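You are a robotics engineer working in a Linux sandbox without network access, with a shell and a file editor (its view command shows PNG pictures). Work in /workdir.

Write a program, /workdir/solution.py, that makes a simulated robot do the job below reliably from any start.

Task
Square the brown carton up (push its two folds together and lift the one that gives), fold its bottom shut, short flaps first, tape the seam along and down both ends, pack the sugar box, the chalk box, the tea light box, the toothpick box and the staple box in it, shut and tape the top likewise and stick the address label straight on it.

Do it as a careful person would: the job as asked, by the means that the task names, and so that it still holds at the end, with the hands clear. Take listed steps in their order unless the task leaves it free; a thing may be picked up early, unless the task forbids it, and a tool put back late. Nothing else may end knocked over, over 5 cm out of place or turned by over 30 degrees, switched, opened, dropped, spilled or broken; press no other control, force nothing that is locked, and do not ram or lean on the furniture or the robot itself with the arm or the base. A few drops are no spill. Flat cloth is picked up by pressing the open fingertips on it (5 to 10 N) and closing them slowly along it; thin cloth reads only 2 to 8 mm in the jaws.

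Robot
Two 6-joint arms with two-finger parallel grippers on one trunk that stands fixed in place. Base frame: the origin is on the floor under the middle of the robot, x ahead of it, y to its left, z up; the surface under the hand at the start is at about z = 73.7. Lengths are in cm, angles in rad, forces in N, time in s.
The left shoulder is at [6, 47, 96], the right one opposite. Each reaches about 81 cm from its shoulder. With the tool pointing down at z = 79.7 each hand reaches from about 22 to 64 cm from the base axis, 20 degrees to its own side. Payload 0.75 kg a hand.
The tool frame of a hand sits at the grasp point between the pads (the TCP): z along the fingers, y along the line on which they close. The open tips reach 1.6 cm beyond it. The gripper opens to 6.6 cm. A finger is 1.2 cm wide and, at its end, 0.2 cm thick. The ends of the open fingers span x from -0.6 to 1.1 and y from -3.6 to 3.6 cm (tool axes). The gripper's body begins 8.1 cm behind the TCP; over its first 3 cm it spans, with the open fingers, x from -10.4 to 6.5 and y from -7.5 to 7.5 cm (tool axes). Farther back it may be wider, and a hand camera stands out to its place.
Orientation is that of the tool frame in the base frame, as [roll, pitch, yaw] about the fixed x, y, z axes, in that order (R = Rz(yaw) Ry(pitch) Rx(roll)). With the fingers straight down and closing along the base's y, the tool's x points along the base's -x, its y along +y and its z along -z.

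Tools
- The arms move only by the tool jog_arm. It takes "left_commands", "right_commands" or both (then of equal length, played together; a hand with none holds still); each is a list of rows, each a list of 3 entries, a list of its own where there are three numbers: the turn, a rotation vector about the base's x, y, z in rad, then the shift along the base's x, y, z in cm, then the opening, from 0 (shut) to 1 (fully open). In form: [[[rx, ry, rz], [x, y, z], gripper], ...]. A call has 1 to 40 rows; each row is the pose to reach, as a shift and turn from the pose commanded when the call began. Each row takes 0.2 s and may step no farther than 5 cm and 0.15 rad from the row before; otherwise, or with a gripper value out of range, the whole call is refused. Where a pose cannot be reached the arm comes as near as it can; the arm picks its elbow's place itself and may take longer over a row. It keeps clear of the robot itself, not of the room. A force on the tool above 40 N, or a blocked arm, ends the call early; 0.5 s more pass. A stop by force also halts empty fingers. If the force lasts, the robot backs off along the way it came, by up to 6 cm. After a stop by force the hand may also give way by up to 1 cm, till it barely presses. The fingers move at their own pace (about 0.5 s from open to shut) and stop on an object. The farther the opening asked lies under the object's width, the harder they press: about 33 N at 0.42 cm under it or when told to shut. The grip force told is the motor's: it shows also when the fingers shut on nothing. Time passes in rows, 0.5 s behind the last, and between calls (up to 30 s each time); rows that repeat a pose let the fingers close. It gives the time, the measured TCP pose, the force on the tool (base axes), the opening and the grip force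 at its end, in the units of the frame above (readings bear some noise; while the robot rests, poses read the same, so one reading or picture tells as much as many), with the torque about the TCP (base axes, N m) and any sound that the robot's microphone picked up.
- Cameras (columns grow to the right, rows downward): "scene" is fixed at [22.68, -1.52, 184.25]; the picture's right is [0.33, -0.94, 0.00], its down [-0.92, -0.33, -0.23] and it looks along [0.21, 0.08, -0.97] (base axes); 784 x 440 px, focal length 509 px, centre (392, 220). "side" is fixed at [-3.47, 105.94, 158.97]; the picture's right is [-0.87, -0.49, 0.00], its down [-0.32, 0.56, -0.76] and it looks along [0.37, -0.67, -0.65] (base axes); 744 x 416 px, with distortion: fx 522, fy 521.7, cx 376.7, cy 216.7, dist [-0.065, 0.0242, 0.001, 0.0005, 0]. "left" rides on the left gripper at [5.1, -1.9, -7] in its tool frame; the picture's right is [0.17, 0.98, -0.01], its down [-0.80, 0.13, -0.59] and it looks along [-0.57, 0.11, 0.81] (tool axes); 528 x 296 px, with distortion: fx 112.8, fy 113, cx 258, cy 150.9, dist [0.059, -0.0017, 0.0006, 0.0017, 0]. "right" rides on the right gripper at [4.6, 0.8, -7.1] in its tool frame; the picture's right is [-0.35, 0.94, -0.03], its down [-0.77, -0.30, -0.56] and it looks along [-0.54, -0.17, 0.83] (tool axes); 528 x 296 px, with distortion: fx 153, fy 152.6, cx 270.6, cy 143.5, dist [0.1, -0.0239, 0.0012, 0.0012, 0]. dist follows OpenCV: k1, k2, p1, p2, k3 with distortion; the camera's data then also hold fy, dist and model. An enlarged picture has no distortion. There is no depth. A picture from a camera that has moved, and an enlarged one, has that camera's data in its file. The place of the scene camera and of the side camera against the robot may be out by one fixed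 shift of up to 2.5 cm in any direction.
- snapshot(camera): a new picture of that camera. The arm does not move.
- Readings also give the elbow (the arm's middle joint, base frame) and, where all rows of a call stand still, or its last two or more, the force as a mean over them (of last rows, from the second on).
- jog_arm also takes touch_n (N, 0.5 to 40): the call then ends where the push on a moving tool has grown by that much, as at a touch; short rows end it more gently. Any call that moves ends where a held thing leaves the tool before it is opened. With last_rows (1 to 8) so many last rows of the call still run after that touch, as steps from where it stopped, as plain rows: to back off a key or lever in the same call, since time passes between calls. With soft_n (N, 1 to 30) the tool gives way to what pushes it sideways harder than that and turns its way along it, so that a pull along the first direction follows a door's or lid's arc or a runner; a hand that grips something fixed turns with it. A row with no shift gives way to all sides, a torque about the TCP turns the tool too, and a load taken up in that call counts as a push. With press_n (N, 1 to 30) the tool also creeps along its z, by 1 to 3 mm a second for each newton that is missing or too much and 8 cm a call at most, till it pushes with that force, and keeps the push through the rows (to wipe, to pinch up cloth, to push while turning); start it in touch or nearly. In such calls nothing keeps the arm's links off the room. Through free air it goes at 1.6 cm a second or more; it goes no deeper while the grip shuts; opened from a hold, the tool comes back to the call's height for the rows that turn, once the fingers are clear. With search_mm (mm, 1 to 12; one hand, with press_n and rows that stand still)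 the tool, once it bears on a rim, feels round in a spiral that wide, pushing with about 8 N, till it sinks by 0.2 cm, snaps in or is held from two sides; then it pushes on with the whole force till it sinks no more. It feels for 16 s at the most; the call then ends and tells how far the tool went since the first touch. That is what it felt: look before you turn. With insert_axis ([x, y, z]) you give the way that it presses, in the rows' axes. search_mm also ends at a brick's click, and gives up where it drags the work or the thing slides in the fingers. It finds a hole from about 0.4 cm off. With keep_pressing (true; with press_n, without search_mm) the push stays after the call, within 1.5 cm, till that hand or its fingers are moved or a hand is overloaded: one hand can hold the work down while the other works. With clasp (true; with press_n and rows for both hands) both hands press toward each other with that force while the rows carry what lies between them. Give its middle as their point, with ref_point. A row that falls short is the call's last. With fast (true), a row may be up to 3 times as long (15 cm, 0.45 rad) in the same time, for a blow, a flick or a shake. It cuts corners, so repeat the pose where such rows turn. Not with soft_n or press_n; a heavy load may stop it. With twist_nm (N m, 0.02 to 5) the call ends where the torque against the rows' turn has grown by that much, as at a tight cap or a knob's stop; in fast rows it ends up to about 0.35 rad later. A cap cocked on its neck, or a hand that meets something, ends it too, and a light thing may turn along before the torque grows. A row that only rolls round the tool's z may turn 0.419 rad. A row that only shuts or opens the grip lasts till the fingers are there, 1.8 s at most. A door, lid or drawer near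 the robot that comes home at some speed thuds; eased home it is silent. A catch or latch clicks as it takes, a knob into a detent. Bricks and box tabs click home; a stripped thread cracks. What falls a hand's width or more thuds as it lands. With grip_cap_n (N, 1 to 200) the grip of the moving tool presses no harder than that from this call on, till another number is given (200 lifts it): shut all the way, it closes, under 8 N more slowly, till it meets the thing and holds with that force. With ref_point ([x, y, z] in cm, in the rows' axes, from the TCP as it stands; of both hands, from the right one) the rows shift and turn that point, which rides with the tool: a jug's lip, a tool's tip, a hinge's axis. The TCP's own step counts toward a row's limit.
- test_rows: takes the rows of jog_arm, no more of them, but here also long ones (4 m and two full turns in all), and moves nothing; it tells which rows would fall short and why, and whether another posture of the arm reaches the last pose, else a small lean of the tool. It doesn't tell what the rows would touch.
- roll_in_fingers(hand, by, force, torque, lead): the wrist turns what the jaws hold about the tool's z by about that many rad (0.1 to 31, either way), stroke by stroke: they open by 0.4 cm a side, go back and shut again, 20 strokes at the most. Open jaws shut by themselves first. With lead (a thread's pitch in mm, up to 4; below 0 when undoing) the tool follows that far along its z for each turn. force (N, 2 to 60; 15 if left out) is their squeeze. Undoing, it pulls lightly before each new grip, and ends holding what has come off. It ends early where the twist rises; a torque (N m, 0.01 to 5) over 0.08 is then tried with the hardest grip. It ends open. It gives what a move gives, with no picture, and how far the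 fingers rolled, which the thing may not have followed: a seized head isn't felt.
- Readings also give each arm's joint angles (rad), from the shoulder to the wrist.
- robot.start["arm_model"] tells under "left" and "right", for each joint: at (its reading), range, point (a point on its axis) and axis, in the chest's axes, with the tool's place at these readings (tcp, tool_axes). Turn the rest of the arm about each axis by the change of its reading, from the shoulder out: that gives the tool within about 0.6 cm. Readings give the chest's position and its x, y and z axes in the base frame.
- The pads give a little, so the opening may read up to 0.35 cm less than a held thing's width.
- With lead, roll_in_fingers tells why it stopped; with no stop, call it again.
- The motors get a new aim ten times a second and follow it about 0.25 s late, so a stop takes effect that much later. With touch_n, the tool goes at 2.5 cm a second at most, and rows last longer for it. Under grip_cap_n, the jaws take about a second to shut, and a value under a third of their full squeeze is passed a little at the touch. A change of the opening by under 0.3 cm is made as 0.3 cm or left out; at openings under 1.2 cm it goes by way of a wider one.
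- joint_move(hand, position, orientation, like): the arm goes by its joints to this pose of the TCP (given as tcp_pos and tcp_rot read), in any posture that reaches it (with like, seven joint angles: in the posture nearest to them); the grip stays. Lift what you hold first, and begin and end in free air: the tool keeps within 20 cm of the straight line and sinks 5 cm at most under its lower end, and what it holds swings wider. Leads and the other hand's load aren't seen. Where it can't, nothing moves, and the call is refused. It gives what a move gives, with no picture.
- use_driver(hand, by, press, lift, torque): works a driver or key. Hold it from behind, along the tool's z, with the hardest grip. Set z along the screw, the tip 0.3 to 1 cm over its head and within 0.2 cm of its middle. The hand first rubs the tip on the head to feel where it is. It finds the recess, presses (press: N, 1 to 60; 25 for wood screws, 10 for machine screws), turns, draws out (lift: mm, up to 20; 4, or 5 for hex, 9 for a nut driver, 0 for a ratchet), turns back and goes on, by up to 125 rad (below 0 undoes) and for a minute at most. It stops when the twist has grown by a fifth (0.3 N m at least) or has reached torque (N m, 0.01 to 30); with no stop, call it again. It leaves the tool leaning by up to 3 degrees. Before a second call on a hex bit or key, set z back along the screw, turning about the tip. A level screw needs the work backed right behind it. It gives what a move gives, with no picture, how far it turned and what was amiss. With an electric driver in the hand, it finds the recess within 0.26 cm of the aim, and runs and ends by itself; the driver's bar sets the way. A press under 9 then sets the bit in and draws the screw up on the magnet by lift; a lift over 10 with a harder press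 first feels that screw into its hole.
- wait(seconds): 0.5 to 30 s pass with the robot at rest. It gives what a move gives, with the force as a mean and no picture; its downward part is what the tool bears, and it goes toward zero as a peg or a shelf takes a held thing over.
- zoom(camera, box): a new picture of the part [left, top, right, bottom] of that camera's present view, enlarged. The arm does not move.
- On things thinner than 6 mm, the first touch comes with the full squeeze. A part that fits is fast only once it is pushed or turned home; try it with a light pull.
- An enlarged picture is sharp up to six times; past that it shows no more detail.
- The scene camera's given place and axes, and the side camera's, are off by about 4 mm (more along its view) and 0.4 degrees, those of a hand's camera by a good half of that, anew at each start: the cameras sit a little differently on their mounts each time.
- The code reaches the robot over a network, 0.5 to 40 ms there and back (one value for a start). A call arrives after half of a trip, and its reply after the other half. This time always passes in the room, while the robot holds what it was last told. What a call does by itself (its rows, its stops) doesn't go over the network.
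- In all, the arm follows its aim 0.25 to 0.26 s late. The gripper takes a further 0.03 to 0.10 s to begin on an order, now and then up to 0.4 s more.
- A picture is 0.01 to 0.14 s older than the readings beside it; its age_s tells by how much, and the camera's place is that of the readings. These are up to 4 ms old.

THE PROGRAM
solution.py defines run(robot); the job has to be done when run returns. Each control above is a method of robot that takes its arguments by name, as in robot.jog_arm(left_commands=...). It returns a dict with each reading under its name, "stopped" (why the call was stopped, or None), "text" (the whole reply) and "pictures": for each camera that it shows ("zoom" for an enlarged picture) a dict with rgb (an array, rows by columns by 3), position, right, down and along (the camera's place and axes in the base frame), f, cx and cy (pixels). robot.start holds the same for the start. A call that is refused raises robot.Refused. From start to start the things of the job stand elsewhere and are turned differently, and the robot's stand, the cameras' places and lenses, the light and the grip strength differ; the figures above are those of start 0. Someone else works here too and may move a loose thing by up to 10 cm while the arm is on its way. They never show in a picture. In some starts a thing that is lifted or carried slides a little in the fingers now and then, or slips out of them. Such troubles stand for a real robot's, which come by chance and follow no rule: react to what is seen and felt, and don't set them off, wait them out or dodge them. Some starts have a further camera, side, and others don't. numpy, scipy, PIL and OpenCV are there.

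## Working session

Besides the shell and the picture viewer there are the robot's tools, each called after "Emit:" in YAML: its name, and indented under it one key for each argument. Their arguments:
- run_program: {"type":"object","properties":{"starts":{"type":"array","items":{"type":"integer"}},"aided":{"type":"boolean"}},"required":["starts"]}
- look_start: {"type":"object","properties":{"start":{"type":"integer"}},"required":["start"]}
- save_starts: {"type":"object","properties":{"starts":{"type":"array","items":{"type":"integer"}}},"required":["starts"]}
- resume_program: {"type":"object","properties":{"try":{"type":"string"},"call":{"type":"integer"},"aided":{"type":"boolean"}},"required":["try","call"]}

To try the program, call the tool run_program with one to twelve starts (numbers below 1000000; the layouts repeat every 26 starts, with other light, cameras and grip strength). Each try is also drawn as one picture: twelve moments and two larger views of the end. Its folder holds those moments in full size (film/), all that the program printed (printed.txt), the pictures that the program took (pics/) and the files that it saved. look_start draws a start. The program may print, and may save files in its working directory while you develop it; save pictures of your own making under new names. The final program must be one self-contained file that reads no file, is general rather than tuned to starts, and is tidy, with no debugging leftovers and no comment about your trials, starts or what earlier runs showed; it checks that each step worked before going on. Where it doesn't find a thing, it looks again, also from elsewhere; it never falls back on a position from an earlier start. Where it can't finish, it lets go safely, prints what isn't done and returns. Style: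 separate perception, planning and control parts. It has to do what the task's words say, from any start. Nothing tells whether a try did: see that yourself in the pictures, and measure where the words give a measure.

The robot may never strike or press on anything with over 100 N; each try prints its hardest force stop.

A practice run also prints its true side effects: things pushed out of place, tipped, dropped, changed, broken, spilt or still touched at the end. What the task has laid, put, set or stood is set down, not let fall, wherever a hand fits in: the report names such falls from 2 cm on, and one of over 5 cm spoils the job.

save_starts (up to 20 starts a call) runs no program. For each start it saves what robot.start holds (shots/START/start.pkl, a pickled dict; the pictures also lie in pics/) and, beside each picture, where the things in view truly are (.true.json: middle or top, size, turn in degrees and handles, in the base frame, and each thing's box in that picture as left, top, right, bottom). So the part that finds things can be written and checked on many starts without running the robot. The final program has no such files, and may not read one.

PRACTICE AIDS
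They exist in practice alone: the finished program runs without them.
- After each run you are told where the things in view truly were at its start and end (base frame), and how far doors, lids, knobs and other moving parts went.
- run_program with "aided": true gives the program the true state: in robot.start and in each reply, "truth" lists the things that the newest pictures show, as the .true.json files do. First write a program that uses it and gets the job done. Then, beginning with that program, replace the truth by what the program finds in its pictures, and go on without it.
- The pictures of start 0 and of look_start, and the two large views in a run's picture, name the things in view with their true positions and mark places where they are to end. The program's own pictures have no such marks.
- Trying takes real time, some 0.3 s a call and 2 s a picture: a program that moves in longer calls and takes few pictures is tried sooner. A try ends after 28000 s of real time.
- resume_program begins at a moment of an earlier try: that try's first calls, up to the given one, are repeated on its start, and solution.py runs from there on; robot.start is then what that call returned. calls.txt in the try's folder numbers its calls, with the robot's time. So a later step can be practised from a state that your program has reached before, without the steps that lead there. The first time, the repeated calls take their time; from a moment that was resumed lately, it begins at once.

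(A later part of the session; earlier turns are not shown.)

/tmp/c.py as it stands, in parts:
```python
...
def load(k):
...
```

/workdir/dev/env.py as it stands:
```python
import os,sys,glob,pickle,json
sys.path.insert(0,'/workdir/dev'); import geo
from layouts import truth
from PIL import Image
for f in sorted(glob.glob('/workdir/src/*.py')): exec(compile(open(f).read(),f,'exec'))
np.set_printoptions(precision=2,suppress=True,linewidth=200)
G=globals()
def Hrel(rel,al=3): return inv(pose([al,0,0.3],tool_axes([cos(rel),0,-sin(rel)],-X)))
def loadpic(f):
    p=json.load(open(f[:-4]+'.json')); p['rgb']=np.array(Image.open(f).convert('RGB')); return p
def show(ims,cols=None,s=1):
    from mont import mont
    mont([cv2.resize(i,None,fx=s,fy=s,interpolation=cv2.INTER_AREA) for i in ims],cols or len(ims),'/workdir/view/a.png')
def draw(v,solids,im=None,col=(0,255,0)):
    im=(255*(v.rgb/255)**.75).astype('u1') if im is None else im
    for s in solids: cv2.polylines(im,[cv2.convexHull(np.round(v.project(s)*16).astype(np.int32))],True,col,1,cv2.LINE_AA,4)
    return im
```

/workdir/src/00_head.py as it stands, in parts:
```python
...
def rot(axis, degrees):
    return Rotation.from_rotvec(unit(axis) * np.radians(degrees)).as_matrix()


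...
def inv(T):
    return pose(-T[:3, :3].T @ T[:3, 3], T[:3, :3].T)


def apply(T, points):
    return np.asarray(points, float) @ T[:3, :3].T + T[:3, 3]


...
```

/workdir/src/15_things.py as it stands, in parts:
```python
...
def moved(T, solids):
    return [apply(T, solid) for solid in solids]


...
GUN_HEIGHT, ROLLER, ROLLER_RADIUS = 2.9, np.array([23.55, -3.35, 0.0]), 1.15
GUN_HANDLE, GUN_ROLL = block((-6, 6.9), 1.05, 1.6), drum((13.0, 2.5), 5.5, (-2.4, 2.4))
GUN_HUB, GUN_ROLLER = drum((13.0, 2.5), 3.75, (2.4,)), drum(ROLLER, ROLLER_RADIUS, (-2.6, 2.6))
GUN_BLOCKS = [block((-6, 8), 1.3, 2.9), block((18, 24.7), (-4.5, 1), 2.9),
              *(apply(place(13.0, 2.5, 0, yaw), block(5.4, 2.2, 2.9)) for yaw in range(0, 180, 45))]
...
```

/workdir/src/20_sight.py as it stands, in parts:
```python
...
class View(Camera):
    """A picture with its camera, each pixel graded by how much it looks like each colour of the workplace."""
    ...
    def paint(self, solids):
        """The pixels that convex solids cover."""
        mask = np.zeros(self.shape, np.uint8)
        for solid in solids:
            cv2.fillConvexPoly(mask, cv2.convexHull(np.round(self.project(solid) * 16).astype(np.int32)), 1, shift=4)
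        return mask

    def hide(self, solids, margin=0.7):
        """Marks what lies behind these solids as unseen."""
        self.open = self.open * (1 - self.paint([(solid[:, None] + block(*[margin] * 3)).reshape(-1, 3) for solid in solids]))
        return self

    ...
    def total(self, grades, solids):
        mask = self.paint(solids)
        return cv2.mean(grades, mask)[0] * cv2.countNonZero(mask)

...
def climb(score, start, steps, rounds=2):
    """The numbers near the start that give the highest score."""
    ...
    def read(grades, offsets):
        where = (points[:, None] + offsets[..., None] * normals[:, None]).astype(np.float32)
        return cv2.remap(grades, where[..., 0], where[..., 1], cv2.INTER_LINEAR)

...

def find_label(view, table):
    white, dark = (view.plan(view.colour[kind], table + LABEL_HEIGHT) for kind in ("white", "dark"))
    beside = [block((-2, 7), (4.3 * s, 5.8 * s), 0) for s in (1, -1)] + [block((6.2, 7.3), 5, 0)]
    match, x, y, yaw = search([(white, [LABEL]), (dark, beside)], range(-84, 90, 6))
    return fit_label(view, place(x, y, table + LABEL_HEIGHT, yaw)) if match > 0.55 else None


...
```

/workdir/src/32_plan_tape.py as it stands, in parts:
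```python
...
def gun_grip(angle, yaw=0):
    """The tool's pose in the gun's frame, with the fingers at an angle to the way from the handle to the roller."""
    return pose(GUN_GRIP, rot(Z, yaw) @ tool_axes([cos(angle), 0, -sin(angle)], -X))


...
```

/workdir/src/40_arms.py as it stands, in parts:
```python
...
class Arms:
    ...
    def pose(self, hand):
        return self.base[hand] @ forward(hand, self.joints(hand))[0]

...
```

View /workdir/view/a.png

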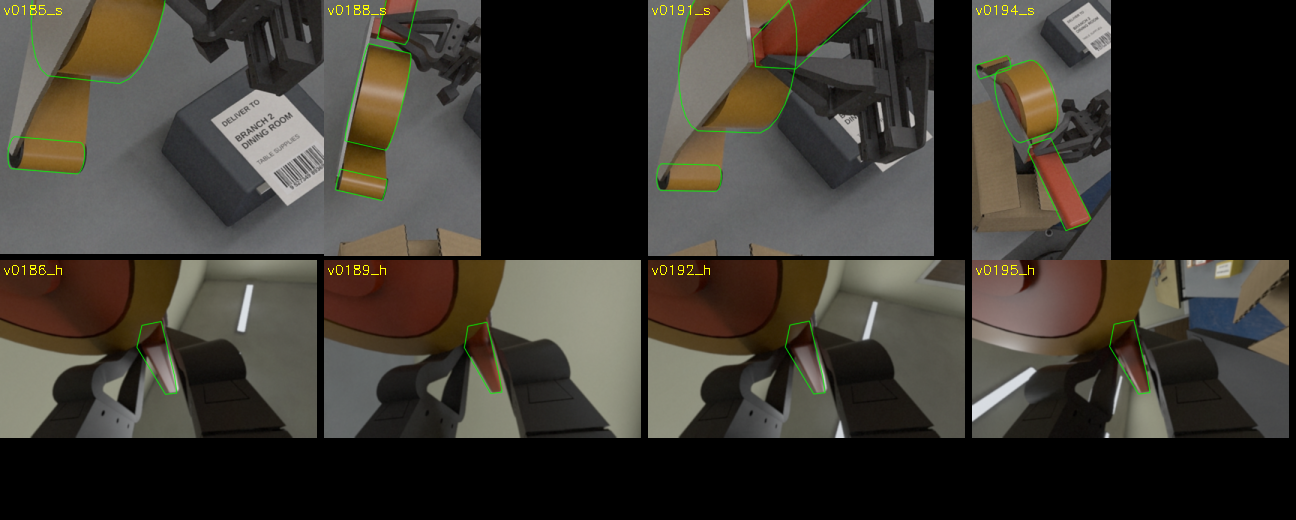

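```bash
cd /workdir && python3 - <<'E'
p='src/15_things.py'; s=open(p).read()
s=s.replace('''GUN_BLOCKS = [''','''GUN_PLATE = np.array([[x, y, -2.75] for x, y in ((6, -1.2), (6, 1.2), (13, 5.5), (24, -2.3), (24, -4.4))])
GUN_BLOCKS = [''')
open(p,'w').write(s)
p='src/20_sight.py'; s=open(p).read()
s=s.replace('''def find_label(''','''def fit_held_gun(view, tool, hold):
    """The tool's pose in the frame of the gun, which may have swung and slid in the fingers. None if it isn't seen."""
    red = (2 * view.colour["red"] - 0.7) * view.open
    tape = red + (2 * view.colour["amber"] + 0.3 * view.colour["brown"]) * view.open
    per_cm = view.focal / np.linalg.norm(tool[:3, 3] - view.position)

    def held(swing, twist, along, deeper):
        return pose(hold[:3, 3] + [along, 0, 0.3 * deeper], rot(Y, 12 * swing) @ rot(Z, 2 * twist) @ hold[:3, :3])

    def match(*slip):
        gun = tool @ inv(held(*slip))
        plated = apply(inv(gun), view.position)[2] < 0
        shown = 1 - plated * view.paint([apply(gun, GUN_PLATE)])
        return (view.total(red, [apply(gun, GUN_HANDLE)]) + view.total(tape * shown, moved(gun, [GUN_ROLL, GUN_ROLLER]))) / per_cm ** 2

    start = max(([swing, 0, 0, 0] for swing in np.arange(-3, 2.1, 0.5)), key=lambda slip: match(*slip))
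    slip = climb(lambda *slip: match(*slip) - 0.5 * np.dot(slip, slip), start, [0.3, 0.5, 0.5, 0.5])
    return held(*slip) if match(*slip) > 20 else None


def find_label(''')
open(p,'w').write(s)
E
cat > /tmp/u.py <<'E'
exec(open('/workdir/dev/env.py').read()); import time
for n in (185,188,191,194):
    pic,cor,grey,_,_,_,sol,P=pickle.load(open('/workdir/runs/085_start18/p%04d.pkl'%n,'rb')); Gt=pickle.load(open('/workdir/runs/085_start18/G%04d.pkl'%n,'rb'))
    v=View(pic,cor,grey).hide(sol)
    for a in (115,85):
        t=time.time(); H=fit_held_gun(v,P['right'],pose([.5,0,.2])@gun_grip(a)); g=P['right']@inv(H)
        print(n,a,H[:3,3],'rel %.0f'%np.degrees(np.arctan2(-H[2,2],H[0,2])),'rollerErr',rot(Z,-45)@(apply(g,ROLLER)-apply(Gt,ROLLER)),'%.1fs'%(time.time()-t))
E
python3 /tmp/u.py
```

```text
185 115 [ 4.82  0.   -0.05] rel 100 rollerErr [-0.26 -0.58 -0.85] 0.1s
185 85 [ 5.1   0.   -0.09] rel 99 rollerErr [-0.14 -0.39 -0.5 ] 0.1s
188 115 [ 5.58  0.   -0.17] rel 99 rollerErr [-0.17  0.26  0.51] 0.0s
188 85 [ 5.44  0.   -0.28] rel 97 rollerErr [0.2  0.36 0.88] 0.0s
191 115 [ 5.64  0.   -0.19] rel 99 rollerErr [-0.08 -0.41  0.17] 0.1s
191 85 [ 5.79  0.   -0.15] rel 98 rollerErr [-0.01 -0.18  0.34] 0.1s
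194 115 [ 5.41  0.   -0.4 ] rel 99 rollerErr [-0.13  0.08  0.11] 0.0s
194 85 [ 5.41  0.   -0.4 ] rel 99 rollerErr [-0.09  0.08  0.14] 0.0s
```

```bash
cd /workdir && wc src/*.py && cat src/00_head.py src/05_arm.py src/15_things.py
```

```text
  141   695  4726 src/00_head.py
   28   221  1417 src/05_arm.py
   89   601  4020 src/15_things.py
  367  2455 19518 src/20_sight.py
  310  2116 14960 src/30_plan.py
   28   187  1239 src/32_plan_tape.py
  161   972  8500 src/40_arms.py
  368  1935 18937 src/50_job.py
 1492  9182 73317 total
from functools import lru_cache
from itertools import product

import cv2
import numpy as np
from scipy import ndimage, optimize
from scipy.spatial.transform import Rotation

X, Y, Z = np.eye(3)
HANDS = ("left", "right")
SIDE = {"left": 1, "right": -1}


class Halt(Exception):
    """A step has failed."""


def both(each):
    return {hand: each(hand) for hand in HANDS}


def unit(v):
    v = np.asarray(v, float)
    return v / np.linalg.norm(v, axis=-1, keepdims=True)


def rot(axis, degrees):
    return Rotation.from_rotvec(unit(axis) * np.radians(degrees)).as_matrix()


def rotvec(R):
    return Rotation.from_matrix(R[:3, :3]).as_rotvec()


def pose(p=(0, 0, 0), R=np.eye(3)):
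    T = np.eye(4)
    T[:3, :3], T[:3, 3] = R, p
    return T


def nudged(x, y, z, *degrees):
    return pose([x, y, z], Rotation.from_rotvec(np.radians(degrees)).as_matrix())


def inv(T):
    return pose(-T[:3, :3].T @ T[:3, 3], T[:3, :3].T)


def apply(T, points):
    return np.asarray(points, float) @ T[:3, :3].T + T[:3, 3]


def blend(A, B, s):
    turn = Rotation.from_rotvec(s * rotvec(B[:3, :3] @ A[:3, :3].T)).as_matrix()
    return pose(A[:3, 3] + s * (B[:3, 3] - A[:3, 3]), turn @ A[:3, :3])


def travel_time(A, B, speed, turn):
    return max(np.linalg.norm(B[:3, 3] - A[:3, 3]) / speed, np.degrees(np.linalg.norm(rotvec(B[:3, :3] @ A[:3, :3].T))) / turn)


def apart(A, B):
    return np.linalg.norm(A[:3, 3] - B[:3, 3])


def tool_axes(fingers, bracket):
    """Tool orientation from the way the fingers point and the side on which the camera bracket stands out."""
    z = unit(fingers)
    x = -unit(np.asarray(bracket, float) - z * np.dot(z, bracket))
    return np.column_stack([x, np.cross(z, x), z])


SHOULDER = {"left": np.array([6.0, 47.0, 96.0]), "right": np.array([6.0, -47.0, 96.0])}
MIRROR = {"left": np.array([-1, 1, 1, -1, 1, -1]), "right": np.ones(6)}
UPPER_ARM, FOREARM, HAND_LENGTH = np.array([5.955, 0.0, 30.0]), 30.0, 19.97
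JOINT_LOW = np.array([-3.054, -1.815, 0.035, -3.054, -1.832, -3.054])
JOINT_HIGH = np.array([3.054, 1.221, 3.106, 3.054, 2.199, 3.054])
FLANGE = np.array([[0.0, 0, 1], [0, 1, 0], [-1, 0, 0]])


def rx(a):
    return np.array([[1, 0, 0], [0, np.cos(a), -np.sin(a)], [0, np.sin(a), np.cos(a)]])


def ry(a):
    return np.array([[np.cos(a), 0, np.sin(a)], [0, 1, 0], [-np.sin(a), 0, np.cos(a)]])


def rz(a):
    return np.array([[np.cos(a), -np.sin(a), 0], [np.sin(a), np.cos(a), 0], [0, 0, 1]])


def forward(hand, q):
    """Tool pose, elbow and wrist for six joint angles (signs as on the right arm)."""
    elbow = SHOULDER[hand] + rz(q[0]) @ ry(q[1]) @ UPPER_ARM
    R = rz(q[0]) @ ry(q[1] + q[2] - np.pi / 2)
    wrist = elbow + R[:, 0] * FOREARM
    R = R @ rx(q[3]) @ ry(q[4]) @ rx(q[5])
    return pose(wrist + R[:, 0] * HAND_LENGTH, R @ FLANGE), elbow, wrist


def inverse(hand, T, near=None):
    """Elbow-up joint angles for a tool pose, nearest to a posture; None where it is too far."""
    d = T[:3, 3] - T[:3, 2] * HAND_LENGTH - SHOULDER[hand]
    span, upper = np.linalg.norm(d), np.linalg.norm(UPPER_ARM)
    if not 5 < span < upper + FOREARM:
        return None
    rise = np.arctan2(d[2], np.hypot(d[0], d[1]))
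    at_shoulder = np.arccos((upper ** 2 + span ** 2 - FOREARM ** 2) / (2 * upper * span))
    at_wrist = np.arccos((FOREARM ** 2 + span ** 2 - upper ** 2) / (2 * FOREARM * span))
    q0, q1 = np.arctan2(d[1], d[0]), np.arctan2(UPPER_ARM[2], UPPER_ARM[0]) - rise - at_shoulder
    pitch = at_wrist - rise
    W = (rz(q0) @ ry(pitch)).T @ T[:3, :3] @ FLANGE.T
    q3, q4, q5 = np.arctan2(W[1, 0], -W[2, 0]), np.arccos(np.clip(W[0, 0], -1, 1)), np.arctan2(W[0, 1], W[0, 2])
    q = np.array([q0, q1, pitch - q1 + np.pi / 2, q3, q4, q5])
    if near is None:
        return q
    both = np.array([q, q * [1, 1, 1, 1, -1, 1] + [0, 0, 0, np.pi, 0, np.pi]])
    both = near + (both - near + np.pi) % (2 * np.pi) - np.pi
    return both[np.argmin(np.abs(both - near).sum(axis=1))]


def posture_margin(hand, poses, q):
    """The least room, in rad, that the joints keep from their limits and from a straight wrist along a path."""
    least = np.inf
    for T in poses:
        q = inverse(hand, T, q)
        if q is None:
            return -1.0
        least = min(least, np.min(q - JOINT_LOW), np.min(JOINT_HIGH - q), abs(q[4]) - 0.1, q[2] - 0.35)
    return least


def postures(hand, T):
    """The joint angles that give a tool pose, with the wrist bent either way."""
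    q = inverse(hand, T)
    return [] if q is None else [q, (q * [1, 1, 1, 1, -1, 1] + [0, 0, 0, np.pi, 0, np.pi] + np.pi) % (2 * np.pi) - np.pi]


def best_margin(hand, poses):
    return max((posture_margin(hand, poses, q) for q in postures(hand, poses[0])), default=-1.0)


TIP = np.array([0.25, 0.0, 1.6])
FULL_OPENING = 6.6
JOINT_STIFFNESS = np.array([72.0, 360.0, 400.0, 100.0, 150.0, 60.0])  # N m / rad
JOINT_SAG = np.array([0.0, 2.75, 1.9, 10.0, 2.5, 15.0]) * 1e-3  # rad / N m of the arm's own weight
JOINT_DRAG = np.array([2.5, 1.5, 2.0, 2.5, 3.0, 2.0]) * 1e-3  # rad
JOINT_DRAG_UNDER_LOAD = np.array([0.0, 1.6, 1.6, 0.0, 0.0, 0.0]) * 1e-3  # rad / N m


def at(point, R, held=TIP):
    """Tool pose that puts a point of the tool, by default the fingertips, at a place."""
    return pose(np.asarray(point, float) - R @ held, R)


def joint_torques(hand, q, push=0 * Z, contact=TIP, burden=(0.0, TIP)):
    """The torques with which the joints bear the arm itself, and a burden and a push."""
    T, elbow, wrist = forward(hand, q)
    shoulder, forearm = SHOULDER[hand], rz(q[0]) @ ry(q[1] + q[2] - np.pi / 2)
    axes = np.array([Z, forearm[:, 1], forearm[:, 1], forearm[:, 0], (forearm @ rx(q[3]))[:, 1], T[:3, 2]])
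    pivots = np.array([shoulder, shoulder, elbow, wrist, wrist, wrist])

    def torques(point, force, last=5):
        return np.sum(np.cross(point - pivots, force) * axes, axis=1) / 100 * (np.arange(6) <= last)

    own = (torques((shoulder + elbow) / 2, 7.8 * Z, 1) + torques((elbow + wrist) / 2, 6.9 * Z, 2)
           + torques(apply(T, [-1, 0, -12]), 9.8 * Z))
    return own, torques(apply(T, contact), push) + torques(apply(T, burden[1]), burden[0] * Z)


def cos(degrees):
    return np.cos(np.radians(degrees))


def sin(degrees):
    return np.sin(np.radians(degrees))


def place(x, y, z, yaw):
    return pose([x, y, z], rz(np.radians(yaw)))


def heading(direction):
    return np.degrees(np.arctan2(direction[1], direction[0]))


def wrap(degrees, period=360):
    return (degrees + period / 2) % period - period / 2


def block(x, y, z):
    """Corners of a block; a single number stands for a span from minus to plus that number."""
    x, y, z = (span if np.ndim(span) else (-span, span) for span in (x, y, z))
    return np.array([[a, b, c] for a in x for b in y for c in z], float)


def moved(T, solids):
    return [apply(T, solid) for solid in solids]


def drum(centre, radius, z):
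    return np.array([[centre[0] + radius * cos(a), centre[1] + radius * sin(a), c] for a in range(0, 360, 15) for c in z])


# Boxes have their frame in their middle, x along their length.
BOXES = {"sugar box": ((10.5, 5.0, 3.6), "orange"), "tea light box": ((8.2, 4.2, 3.4), "red"),
         "toothpick box": ((7.0, 4.8, 3.4), "yellow"), "chalk box": ((8.8, 5.2, 2.2), "green"),
         "staple box": ((6.6, 4.0, 2.6), "blue")}

# The tape gun has its frame in the handle's middle, x toward the roller and z away from the side plate.
GUN_HEIGHT, ROLLER, ROLLER_RADIUS = 2.9, np.array([23.55, -3.35, 0.0]), 1.15
GUN_HANDLE, GUN_ROLL = block((-6, 6.9), 1.05, 1.6), drum((13.0, 2.5), 5.5, (-2.4, 2.4))
GUN_HUB, GUN_ROLLER = drum((13.0, 2.5), 3.75, (2.4,)), drum(ROLLER, ROLLER_RADIUS, (-2.6, 2.6))
GUN_PLATE = np.array([[x, y, -2.75] for x, y in ((6, -1.2), (6, 1.2), (13, 5.5), (24, -2.3), (24, -4.4))])
GUN_BLOCKS = [block((-6, 8), 1.3, 2.9), block((18, 24.7), (-4.5, 1), 2.9),
              *(apply(place(13.0, 2.5, 0, yaw), block(5.4, 2.2, 2.9)) for yaw in range(0, 180, 45))]

# The label's frame is in its middle, x from its free end into the feeder.
LABEL, LABEL_HEIGHT, FEEDER = block(5.7, 3.8, 0.0), 7.55, block((-2.6, 7.7), 6.3, (-7.5, -0.1))

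# The carton's frame is in its middle, y along the seam and z toward the flaps that are being worked on.
HALF_WIDTH, HALF_LENGTH, LONG_HINGE, SHORT_HINGE, FLAP, BOARD = 7.5, 10.5, 5.05, 4.65, 7.6, 0.4
LID = LONG_HINGE + BOARD / 2
FLAT_CARTON = block(12.7, 17.8, (0.0, 1.3))
FLAT_LAYERS = [block(12.7, (-3, 17.8), (0, 0.4)), block(12.3, (-17.8, -3), (0.25, 0.65)),
               block(12.3, (3, 17.8), (0.6, 1.0)), block(12.7, (-17.8, 3), (0.9, 1.3))]

# The gripper's rail, body, bracket, camera and wrist in the tool frame, and the platform that the arms stand on.
HAND_BODY = [block(1.8, 7.5, (-10, -7.6)), block(3.2, 4, (-10, -7.6)), block((-10.6, 1.5), 2.5, (-14, -10)),
             block((3.9, 6.8), 2.7, (-9, -6.7)), block(3, 3, (-23, -14))]
PLATFORM = block((-20, 17.5), 62, (60, 83.6))


def hand_solids(gap):
    finger = block(1, (0, 1), (-7.6, 1.6)) * np.tile([[3.3, 3.0, 1], [0.85, 0.25, 1]], (4, 1)) + [0.25, gap / 2, 0]
    return [finger, finger * [1, -1, 1], *HAND_BODY]


def arm_solids(hand, q, gap):
    T, elbow, wrist = forward(hand, q)
    links = [apply(pose(elbow, tool_axes(end - elbow, rz(q[0]) @ Y)), block(3.5, 3, (-3, 32))) for end in (SHOULDER[hand], wrist)]
    return moved(T, hand_solids(gap)) + links


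def box_corners(name):
    return block(*np.array(BOXES[name][0]) / 2)


def carton_panels(upper=(0, 0, 0, 0), lower=True, shear=0.0):
    """Walls and flaps of the opened carton. upper: how far the flaps at +x, +y, -x and -y are folded in, in degrees."""
    panels = []
    for side, angle in enumerate(upper):
        out, half, hinge = (HALF_LENGTH, HALF_WIDTH, SHORT_HINGE) if side % 2 else (HALF_WIDTH, HALF_LENGTH, LONG_HINGE)
        wall = block((out, out + BOARD), half + BOARD / 2, (-hinge - FLAP * lower, hinge))
        flap = apply(pose([out, 0, hinge], ry(-np.radians(angle))), block((0, BOARD), half - 0.3, (0, FLAP)))
        panels += [panel @ rz(side * np.pi / 2).T @ [[cos(shear), sin(shear), 0], [0, 1, 0], [0, 0, 1]] for panel in (wall, flap)]
    return panels
```

```bash
cd /workdir && cat src/30_plan.py src/32_plan_tape.py
```

```text
DOWN = tool_axes(-Z, X)
TUCKED = np.array([-0.35, 1.7])  # shoulder and elbow with the hand held high and near
SHOULDER_TORQUE = 11.0


class Workplace:
    """What is known of the things on the table."""

    def __init__(self):
        self.table, self.top, self.sign, self.feeder, self.carton = None, None, [], [], []
        self.boxes, self.gun, self.label = {}, None, None

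    def solids(self, *without):
        if self.table is None:
            return [PLATFORM, block((15, 100), 90, (60, 83))]
        parts = {name: [apply(T, box_corners(name))] for name, T in self.boxes.items()}
        parts.update(table=[block((15, 100), 90, (self.table - 5, self.table))], platform=[PLATFORM], sign=self.sign,
                     feeder=self.feeder, carton=self.carton, gun=[] if self.gun is None else moved(self.gun, GUN_BLOCKS))
        return [solid for name, solids in parts.items() if name not in without for solid in solids]

    def bears(self, solids):
        return not (outline_mask(solids) > self.top).any()


def lattice(solids, spacing=1.8):
    """Points that fill six-sided solids."""
    points = []
    for solid in solids:
        grid = solid.reshape(2, 2, 2, 3)
        for axis in range(3):
            a, b = np.moveaxis(grid, axis, 0)
            grid = np.linspace(a, b, int(np.linalg.norm(b - a, axis=-1).max() / spacing) + 2, axis=axis)
        points.append(grid.reshape(-1, 3))
    return np.vstack(points)


def distance(points, blocks):
    """The least distance from points to blocks, below zero inside of them."""
    least = np.inf
    for corners in blocks:
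        edges = corners[[4, 2, 1]] - corners[0]
        out = np.abs((points - corners.mean(axis=0)) @ unit(edges).T) - np.linalg.norm(edges, axis=1) / 2
        least = min(least, np.min(np.linalg.norm(np.maximum(out, 0), axis=1) + np.minimum(out.max(axis=1), 0)))
    return least


@lru_cache(maxsize=None)
def hand_points(gap):
    return lattice(hand_solids(gap))


def clearance(poses, gap, blocks, load=()):
    points = np.vstack([hand_points(gap), *load])
    return distance(np.vstack([apply(T, points) for T in poses]), blocks)


def reachable(hand, poses, burden=(0.0, TIP), margin=0.08):
    return best_margin(hand, poses) > margin and \
        all(abs(sum(joint_torques(hand, inverse(hand, T), burden=burden))[1]) < SHOULDER_TORQUE for T in poses)


def handy(hand, T):
    """Whether a pose is well within reach."""
    return reachable(hand, [T]) and inverse(hand, T)[2] > 0.6


def first(options, missing):
    for option in options:
        return option
    raise Halt(missing)


def joint_steps(hand, corners):
    """Postures, a row's step apart, along straight lines through the joints' space."""
    steps, legs = [corners[0]], []
    for a, b in zip(corners, corners[1:]):
        if a[4] * b[4] < 0:  # the other joints rest while the wrist passes through straight
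            straight, bend = a + (b - a) * a[4] / (a[4] - b[4]), 0.15 * np.sign(a[4]) * np.eye(6)[4]
            legs += [(a, straight + bend), (straight + bend, straight - bend)]
            a = straight - bend
        legs.append((a, b))
    for a, b in legs:
        eighths = [forward(hand, q)[0] for q in np.linspace(a, b, 9)]
        rows = max(np.abs(b - a).max() / 0.16, 8 * max(travel_time(A, B, 20, 32) for A, B in zip(eighths, eighths[1:])) / 0.2)
        steps += list(np.linspace(a, b, int(np.ceil(rows)) + 1)[1:])
    return steps


def route(hand, start, path, gap, blocks, load=()):
    """Postures that lead clear of the blocks to the beginning of a path, in a posture that can follow it."""
    if best_margin(hand, path) == -1:
        raise Halt(f"the {hand} hand cannot reach {path[-1][:3, 3].round()}")
    goal = max(postures(hand, path[0]), key=lambda q: min(posture_margin(hand, path, q), 0.15) + 0.01 * (q[4] * start[4] > 0))
    ways = []
    for tuck in (0, 0.12, 0.25, 0.5, 1):
        steps = joint_steps(hand, [start, *(np.r_[q[0], q[1:3] + tuck * (TUCKED - q[1:3]), q[3:]] for q in (start, goal)), goal])
        poses = [forward(hand, q)[0] for q in steps]
        rooms = [clearance([T], gap, blocks, load) for T in poses]
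        needs = [min(4, *(rooms[end] - 0.3 + 0.25 * apart(T, poses[end]) for end in (0, -1))) for T in poses]
        ways.append((min(np.subtract(rooms, needs)), steps))
        if ways[-1][0] >= 0:
            break
    return max(ways, key=lambda way: way[0])[1]


def parked(hand):
    return at([10, SIDE[hand] * 76, 106], tool_axes(-Z, SIDE[hand] * Y))


def viewpoints(hand, target, blocks, count=8):
    """Poses, as unlike one another as may be, from which a hand's camera sees a target."""
    options = []
    for bearing, tilt, span, roll in product(range(0, 360, 45), (22, 48), (17, 28), range(0, 360, 45)):
        R = rot(Z, bearing) @ rot(Y, tilt) @ DOWN @ rot(Z, roll)
        T = pose(target - span * R[:, 2], R @ rot(Y, 12))
        q = inverse(hand, T)
        if q is not None and posture_margin(hand, [T], q) > 0.25 and np.abs(q[3:]).max() < 2 and clearance([T], FULL_OPENING, blocks) > 6:
            options.append((q * [3, 2, 2, 1, 1.5, 0.5], T))
    chosen = [first(options, f"the {hand} hand has no view of the carton")]
    while len(chosen) < count:
        chosen.append(max(options, key=lambda option: min(np.linalg.norm(option[0] - q) for q, _ in chosen)))
    return [T for _, T in sorted(chosen, key=lambda option: option[0][5])]


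def backed(T, by):
    return T @ pose(-by * Z)


def raised(T, by):
    return pose(by * Z) @ T


def box_grip(name, depth, pitch=0, roll=0):
    """The tool's pose in a box's frame, holding it across its width."""
    height = BOXES[name][0][2]
    tips = max(height - depth, 0.55 + 3.3 * abs(sin(roll)) + 0.85 * abs(sin(pitch)))
    return at((tips - height / 2) * Z, rot(X, roll) @ rot(Y, -pitch) @ DOWN)


def box_grasps(work, name, box, pitches=(0, 15, -15, 30, -30, 42, 52), rolls=(0, 7, -7, 14, -14)):
    """The ways, best first, in which the left hand can take a box: the tool's pose, and that in the held box's frame."""
    _, width, height = BOXES[name][0]
    for roll, pitch, depth in product(rolls, pitches, (2.1, 1.4)):
        if (3.3 + width / 2) * abs(sin(roll)) < height - 1.3:
            poses = [box @ place(0, 0, 0, flip) @ box_grip(name, depth, pitch, roll) for flip in (0, 180)]
            for T in sorted(poses, key=lambda T: T[:3, 0] @ (T[:3, 3] - SHOULDER["left"])):
                path = [backed(T, 6), T, raised(T, 5)]
                if reachable("left", path) and clearance(path[:2], FULL_OPENING, work.solids(name)) > 0.3:
                    yield T, box_grip(name, depth, pitch)


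def needed_room(flat):
    """Where the carton and the hands on it need the table free."""
    return [apply(flat, block((-6, 6), (17, 29.5), (0, 10))), apply(pose(flat[2, 3] * Z), block((18, 55), (-20, 17), (0, 10)))]


def free_spot(work, name, hold, room):
    """The nearest place out of the way where a held box can be set down and later be taken from straight above."""
    box, corners, others = work.boxes[name], box_corners(name), work.solids(name, "table")
    spots = sorted(product(range(27, 60, 2), range(21, 70, 2)), key=lambda spot: np.linalg.norm(spot - box[:2, 3]))
    points = lattice([corners])
    for reach, (x, y), turn in product((52, 60), spots, (0, 30, -30, 60, -60, 90, -90)):
        outward = np.array([x, y]) - SHOULDER["left"][:2]
        spot = place(x, y, box[2, 3], heading(outward) + turn)
        if np.linalg.norm(outward) < reach and np.hypot(x - BENCH[0], y - BENCH[1]) > 24 \
                and distance(apply(spot, points), room) > 1 and distance(apply(spot, points), others) > 3 \
                and work.bears([apply(spot, corners + 1.5 * np.sign(corners))]) \
                and reachable("left", [spot @ hold, backed(spot @ hold, 6)]) and clearance([spot @ hold], FULL_OPENING, others) > 1:
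            return spot
    raise Halt(f"there is no free place for the {name}")


def raking(work, name):
    """A path on which the left fingers reach over a box that lies too far off and draw it nearer."""
    box, (length, width, height) = work.boxes[name], BOXES[name][0]
    outward = heading(box[:3, 3] - SHOULDER["left"])
    for side in sorted(range(0, 360, 90), key=lambda side: abs(wrap(heading(box[:3, 0]) + side - outward)))[:2]:
        edge = box @ place(0, 0, height / 2, side) @ pose((width if side % 180 else length) / 2 * X)
        for pitch in range(20, 60, 5):
            hook = edge @ at([0.9 * np.tan(np.radians(pitch + 16)) + 0.3, 0, -0.9], rot(Y, -pitch) @ DOWN, [1.1, 0, 1.6])
            path = [raised(hook, 4), hook, pose(-9 * unit(edge[:3, 0] + 0.5 * rot(Z, outward) @ X)) @ hook]
            if reachable("left", path, margin=0.0) and clearance(path[:2], 3.0, work.solids(name, "table")) > 0.3:
                return path
    raise Halt(f"the {name} is out of reach")


FOLD_FINGER = {"left": TIP, "right": TIP - 3.3 * Y}
FOLD_GAP = {"left": 0.0, "right": FULL_OPENING}


def fold_arc(flat, angle):
    """How far the upper wall has come when the carton is open by an angle."""
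    return 2 * HALF_WIDTH * ((1 - cos(angle)) * flat[:3, 1] + sin(angle) * Z)


def centring(flat):
    """The shift that brings the opened carton between the arms."""
    return -np.clip(flat[1, 3] + 7, 0, 12) * flat[:3, 1]


def on_fold(hand, flat, start, angle):
    """The pose of a hand that began at start on its fold, with the carton opened by an angle."""
    late = np.clip((angle - 30) / 60, 0, 1)
    by = min(late, 0.25) * Z if hand == "left" else fold_arc(flat, angle) - 0.52 * Z
    turn = rot(flat[:3, 0], -SIDE[hand] * 16 * min(1, 1.5 * late))
    return at(apply(start, FOLD_FINGER[hand]) + by + late * centring(flat), turn @ start[:3, :3], FOLD_FINGER[hand])


def on_upper_wall(flat):
    """The left hand on the middle of the square carton's upper wall."""
    poses = (flat @ at([0, 8.3, 2 * (HALF_WIDTH + BOARD)], rot(X, -35) @ rot(Y, -pitch) @ DOWN) for pitch in range(0, 51, 5))
    return first((T for T in poses if handy("left", raised(T, 2))), "the opened carton is out of reach")


def beside_fold(hand, flat):
    """The pose of a hand with its fingertip on the table at its fold of the flat carton."""
    lean = -27 if hand == "left" else 15
    poses = (flat @ at(SIDE[hand] * 17.3 * Y, rot(X, lean) @ rot(Y, -pitch) @ DOWN, FOLD_FINGER[hand]) for pitch in sorted(range(-20, 51, 5), key=abs))
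    return first((T for T in poses if all(handy(hand, on_fold(hand, flat, T, angle)) for angle in (2, 45, 90))),
                 f"the carton's {hand} fold is out of reach")


def swung(hand, T, by, held=TIP):
    """A pose turned about the arm's first joint alone, which keeps its height, till a point of the tool has gone so far that way."""
    angle = by @ by / (np.cross(Z, apply(T, held) - SHOULDER[hand]) @ by)
    return pose(SHOULDER[hand], rz(angle)) @ pose(-SHOULDER[hand]) @ T


def off_fold(hand, flat, start):
    return swung(hand, start, SIDE[hand] * 1.6 * flat[:3, 1], FOLD_FINGER[hand])


def clear_of_gun(flat, gun, room=0.5):
    """The flat carton's frame, shifted along the folds to where the right hand keeps clear of the tape gun; None if it can't."""
    for along in (0, -1.6, 1.6, -3.2, 3.2):
        shifted = flat @ pose(along * X)
        start = beside_fold("right", shifted)
        path = [raised(off_fold("right", flat, start), up) for up in (0, 3, 6)] + [start, raised(start, 3)]
        if clearance(path, FULL_OPENING, moved(gun, GUN_BLOCKS)) > room:
            return shifted
    return None


def gun_push(work, flat):
    """A path on which the right fingers push the tape gun away from the carton's fold; None if it isn't in the way."""
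    if clear_of_gun(flat, work.gun) is not None:
        return None
    roll = apply(work.gun, GUN_ROLL.mean(axis=0))
    for far, aside in product(range(2, 12), (0, 20, -20, 40, -40, 60, -60)):
        turn = rot(Z, heading(-flat[:3, 1]) + aside)
        way, goal = turn @ X, pose(far * turn @ X) @ work.gun
        if distance(lattice(moved(goal, GUN_BLOCKS)), work.solids("gun", "table")) > 0.8 and work.bears([apply(goal, GUN_ROLL)]) \
                and clear_of_gun(flat, goal, 1.3) is not None:
            for lean in (0, 15, 30):
                touch = at(roll - 5.1 * way, rot(np.cross(roll - SHOULDER["right"], Z), lean) @ turn @ DOWN, [-0.6, 0, 1.6])
                behind = pose(-2.5 * way) @ touch
                path = [raised(behind, 6), behind, pose(far * way) @ touch]
                if reachable("right", path):
                    return path
    raise Halt("the tape gun lies in the way and has no room to go to")


BENCH = (36.0, 0.5, 45.0)  # x, y and yaw at which both hands can work on the upright carton


def lying(ground, foot=0.0, turned=0, up=0.0):
    """The carton's frame over its place on the table, as it is turned from lying on a long wall to standing."""
    return ground @ pose(((HALF_WIDTH + BOARD) * cos(turned) + foot * sin(turned) + up) * Z, rot(Y, turned - 90))


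def flap_grip(hand, pitch, splay=0.0, along=3.0):
    """A hand holding its short flap, in the carton's frame."""
    s = SIDE[hand]
    return pose([0, s * HALF_LENGTH, SHORT_HINGE], rot(X, -s * splay)) @ at([along, s * BOARD / 2, 4.8], rot(Y, pitch) @ DOWN)


def upending(hand, tube, middle, foot):
    """A hand's path to its short flap of the lying carton, and on till the carton stands over the middle place."""
    for splay in (0, 8, 15, 22):
        turning = [lying(blend(tube, middle, share), foot, 90 * share, 2) @ flap_grip(hand, 38, splay + (15 - splay) * share)
                   for share in np.linspace(0, 1, 7)]
        grip = raised(turning[0], -2)
        approach = [raised(backed(grip, 6), 3), backed(grip, 6), grip]
        if reachable(hand, approach + turning, margin=0.05):
            return approach, turning + [raised(turning[-1], -1.5)]
    raise Halt(f"the lying carton is out of the {hand} hand's reach")


def short_flap_push(hand, angle, radius=5.0):
    s = SIDE[hand]
    R = rot(Y, np.interp(angle, [40, 100], [-18, 0])) @ rot(X, -s * np.interp(angle, [0, 40, 90, 135], [12, 20, 20, 6]))
    return at(apply(pose([0, s * HALF_LENGTH, SHORT_HINGE], rot(X, s * angle)), [0, s * BOARD, radius]),
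              R @ tool_axes(-Z, [cos(35), s * sin(35), 0]))


def spanning(up):
    """The open right hand with a fingertip on each short flap."""
    return at([-0.8, 0.95, 3.3 + up], rot(Y, np.interp(up, [3, 8], [0, -15])) @ rot(X, 16) @ DOWN)


def far_flap_grip(angle, back=0.0, up=0.0):
    return pose([HALF_WIDTH, 0, LONG_HINGE + up], rot(Y, -angle)) @ at([BOARD / 2, 7.8 + back, 5.8], tool_axes([0, -cos(15), -sin(15)], -Z))


def near_flap_push(angle, radius=5.6):
    lean = np.interp(angle, [10, 65], [18, 35])
    R = rot(Z, -45) @ tool_axes([0, sin(lean), -cos(lean)], -Z)
    return at(apply(pose([-HALF_WIDTH, 8.5, LONG_HINGE], rot(Y, angle)), [-BOARD / 2, 0, radius]), R, [-0.6, -3.3 * np.sign(R[0, 1]), 1.6])


GUN_GRIP, GUN_WEIGHT, GUN_BALANCE = np.array([4.3, 0.0, -0.4]), 3.0, np.array([12.0, 1.0, 0.0])
TAPING_ANGLE = 115


def gun_grip(angle, yaw=0):
    """The tool's pose in the gun's frame, with the fingers at an angle to the way from the handle to the roller."""
    return pose(GUN_GRIP, rot(Z, yaw) @ tool_axes([cos(angle), 0, -sin(angle)], -X))


def gun_lift(gun):
    """The right hand's path from the handle of the lying gun up to where the gun hangs free; None if it is out of reach."""
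    for angle, yaw in product((80, 60), (0, 6, -6, 12, -12)):
        path = [raised(gun @ gun_grip(tilt, yaw), up) for tilt, up in ((angle, 0), (60, 12), (60, 26))]
        if reachable("right", path, (GUN_WEIGHT / 2, TIP)) and handy("right", path[0]):
            return path
    return None


def aloft(bearing, pitch):
    """The right hand high over the table, pitched up from pointing down toward its bracket's bearing."""
    return pose([42, -32, 106 + pitch / 9], rot(Z, bearing) @ rot(Y, -pitch) @ DOWN)


def rolling(y, z, lean, skew=0):
    """The gun in the carton's frame, its roller over the seam and its handle leaning toward +y."""
    return at([0, y, z], rot(Y, skew) @ rot(X, -lean) @ np.column_stack([-Z, -Y, -X]), ROLLER)
```

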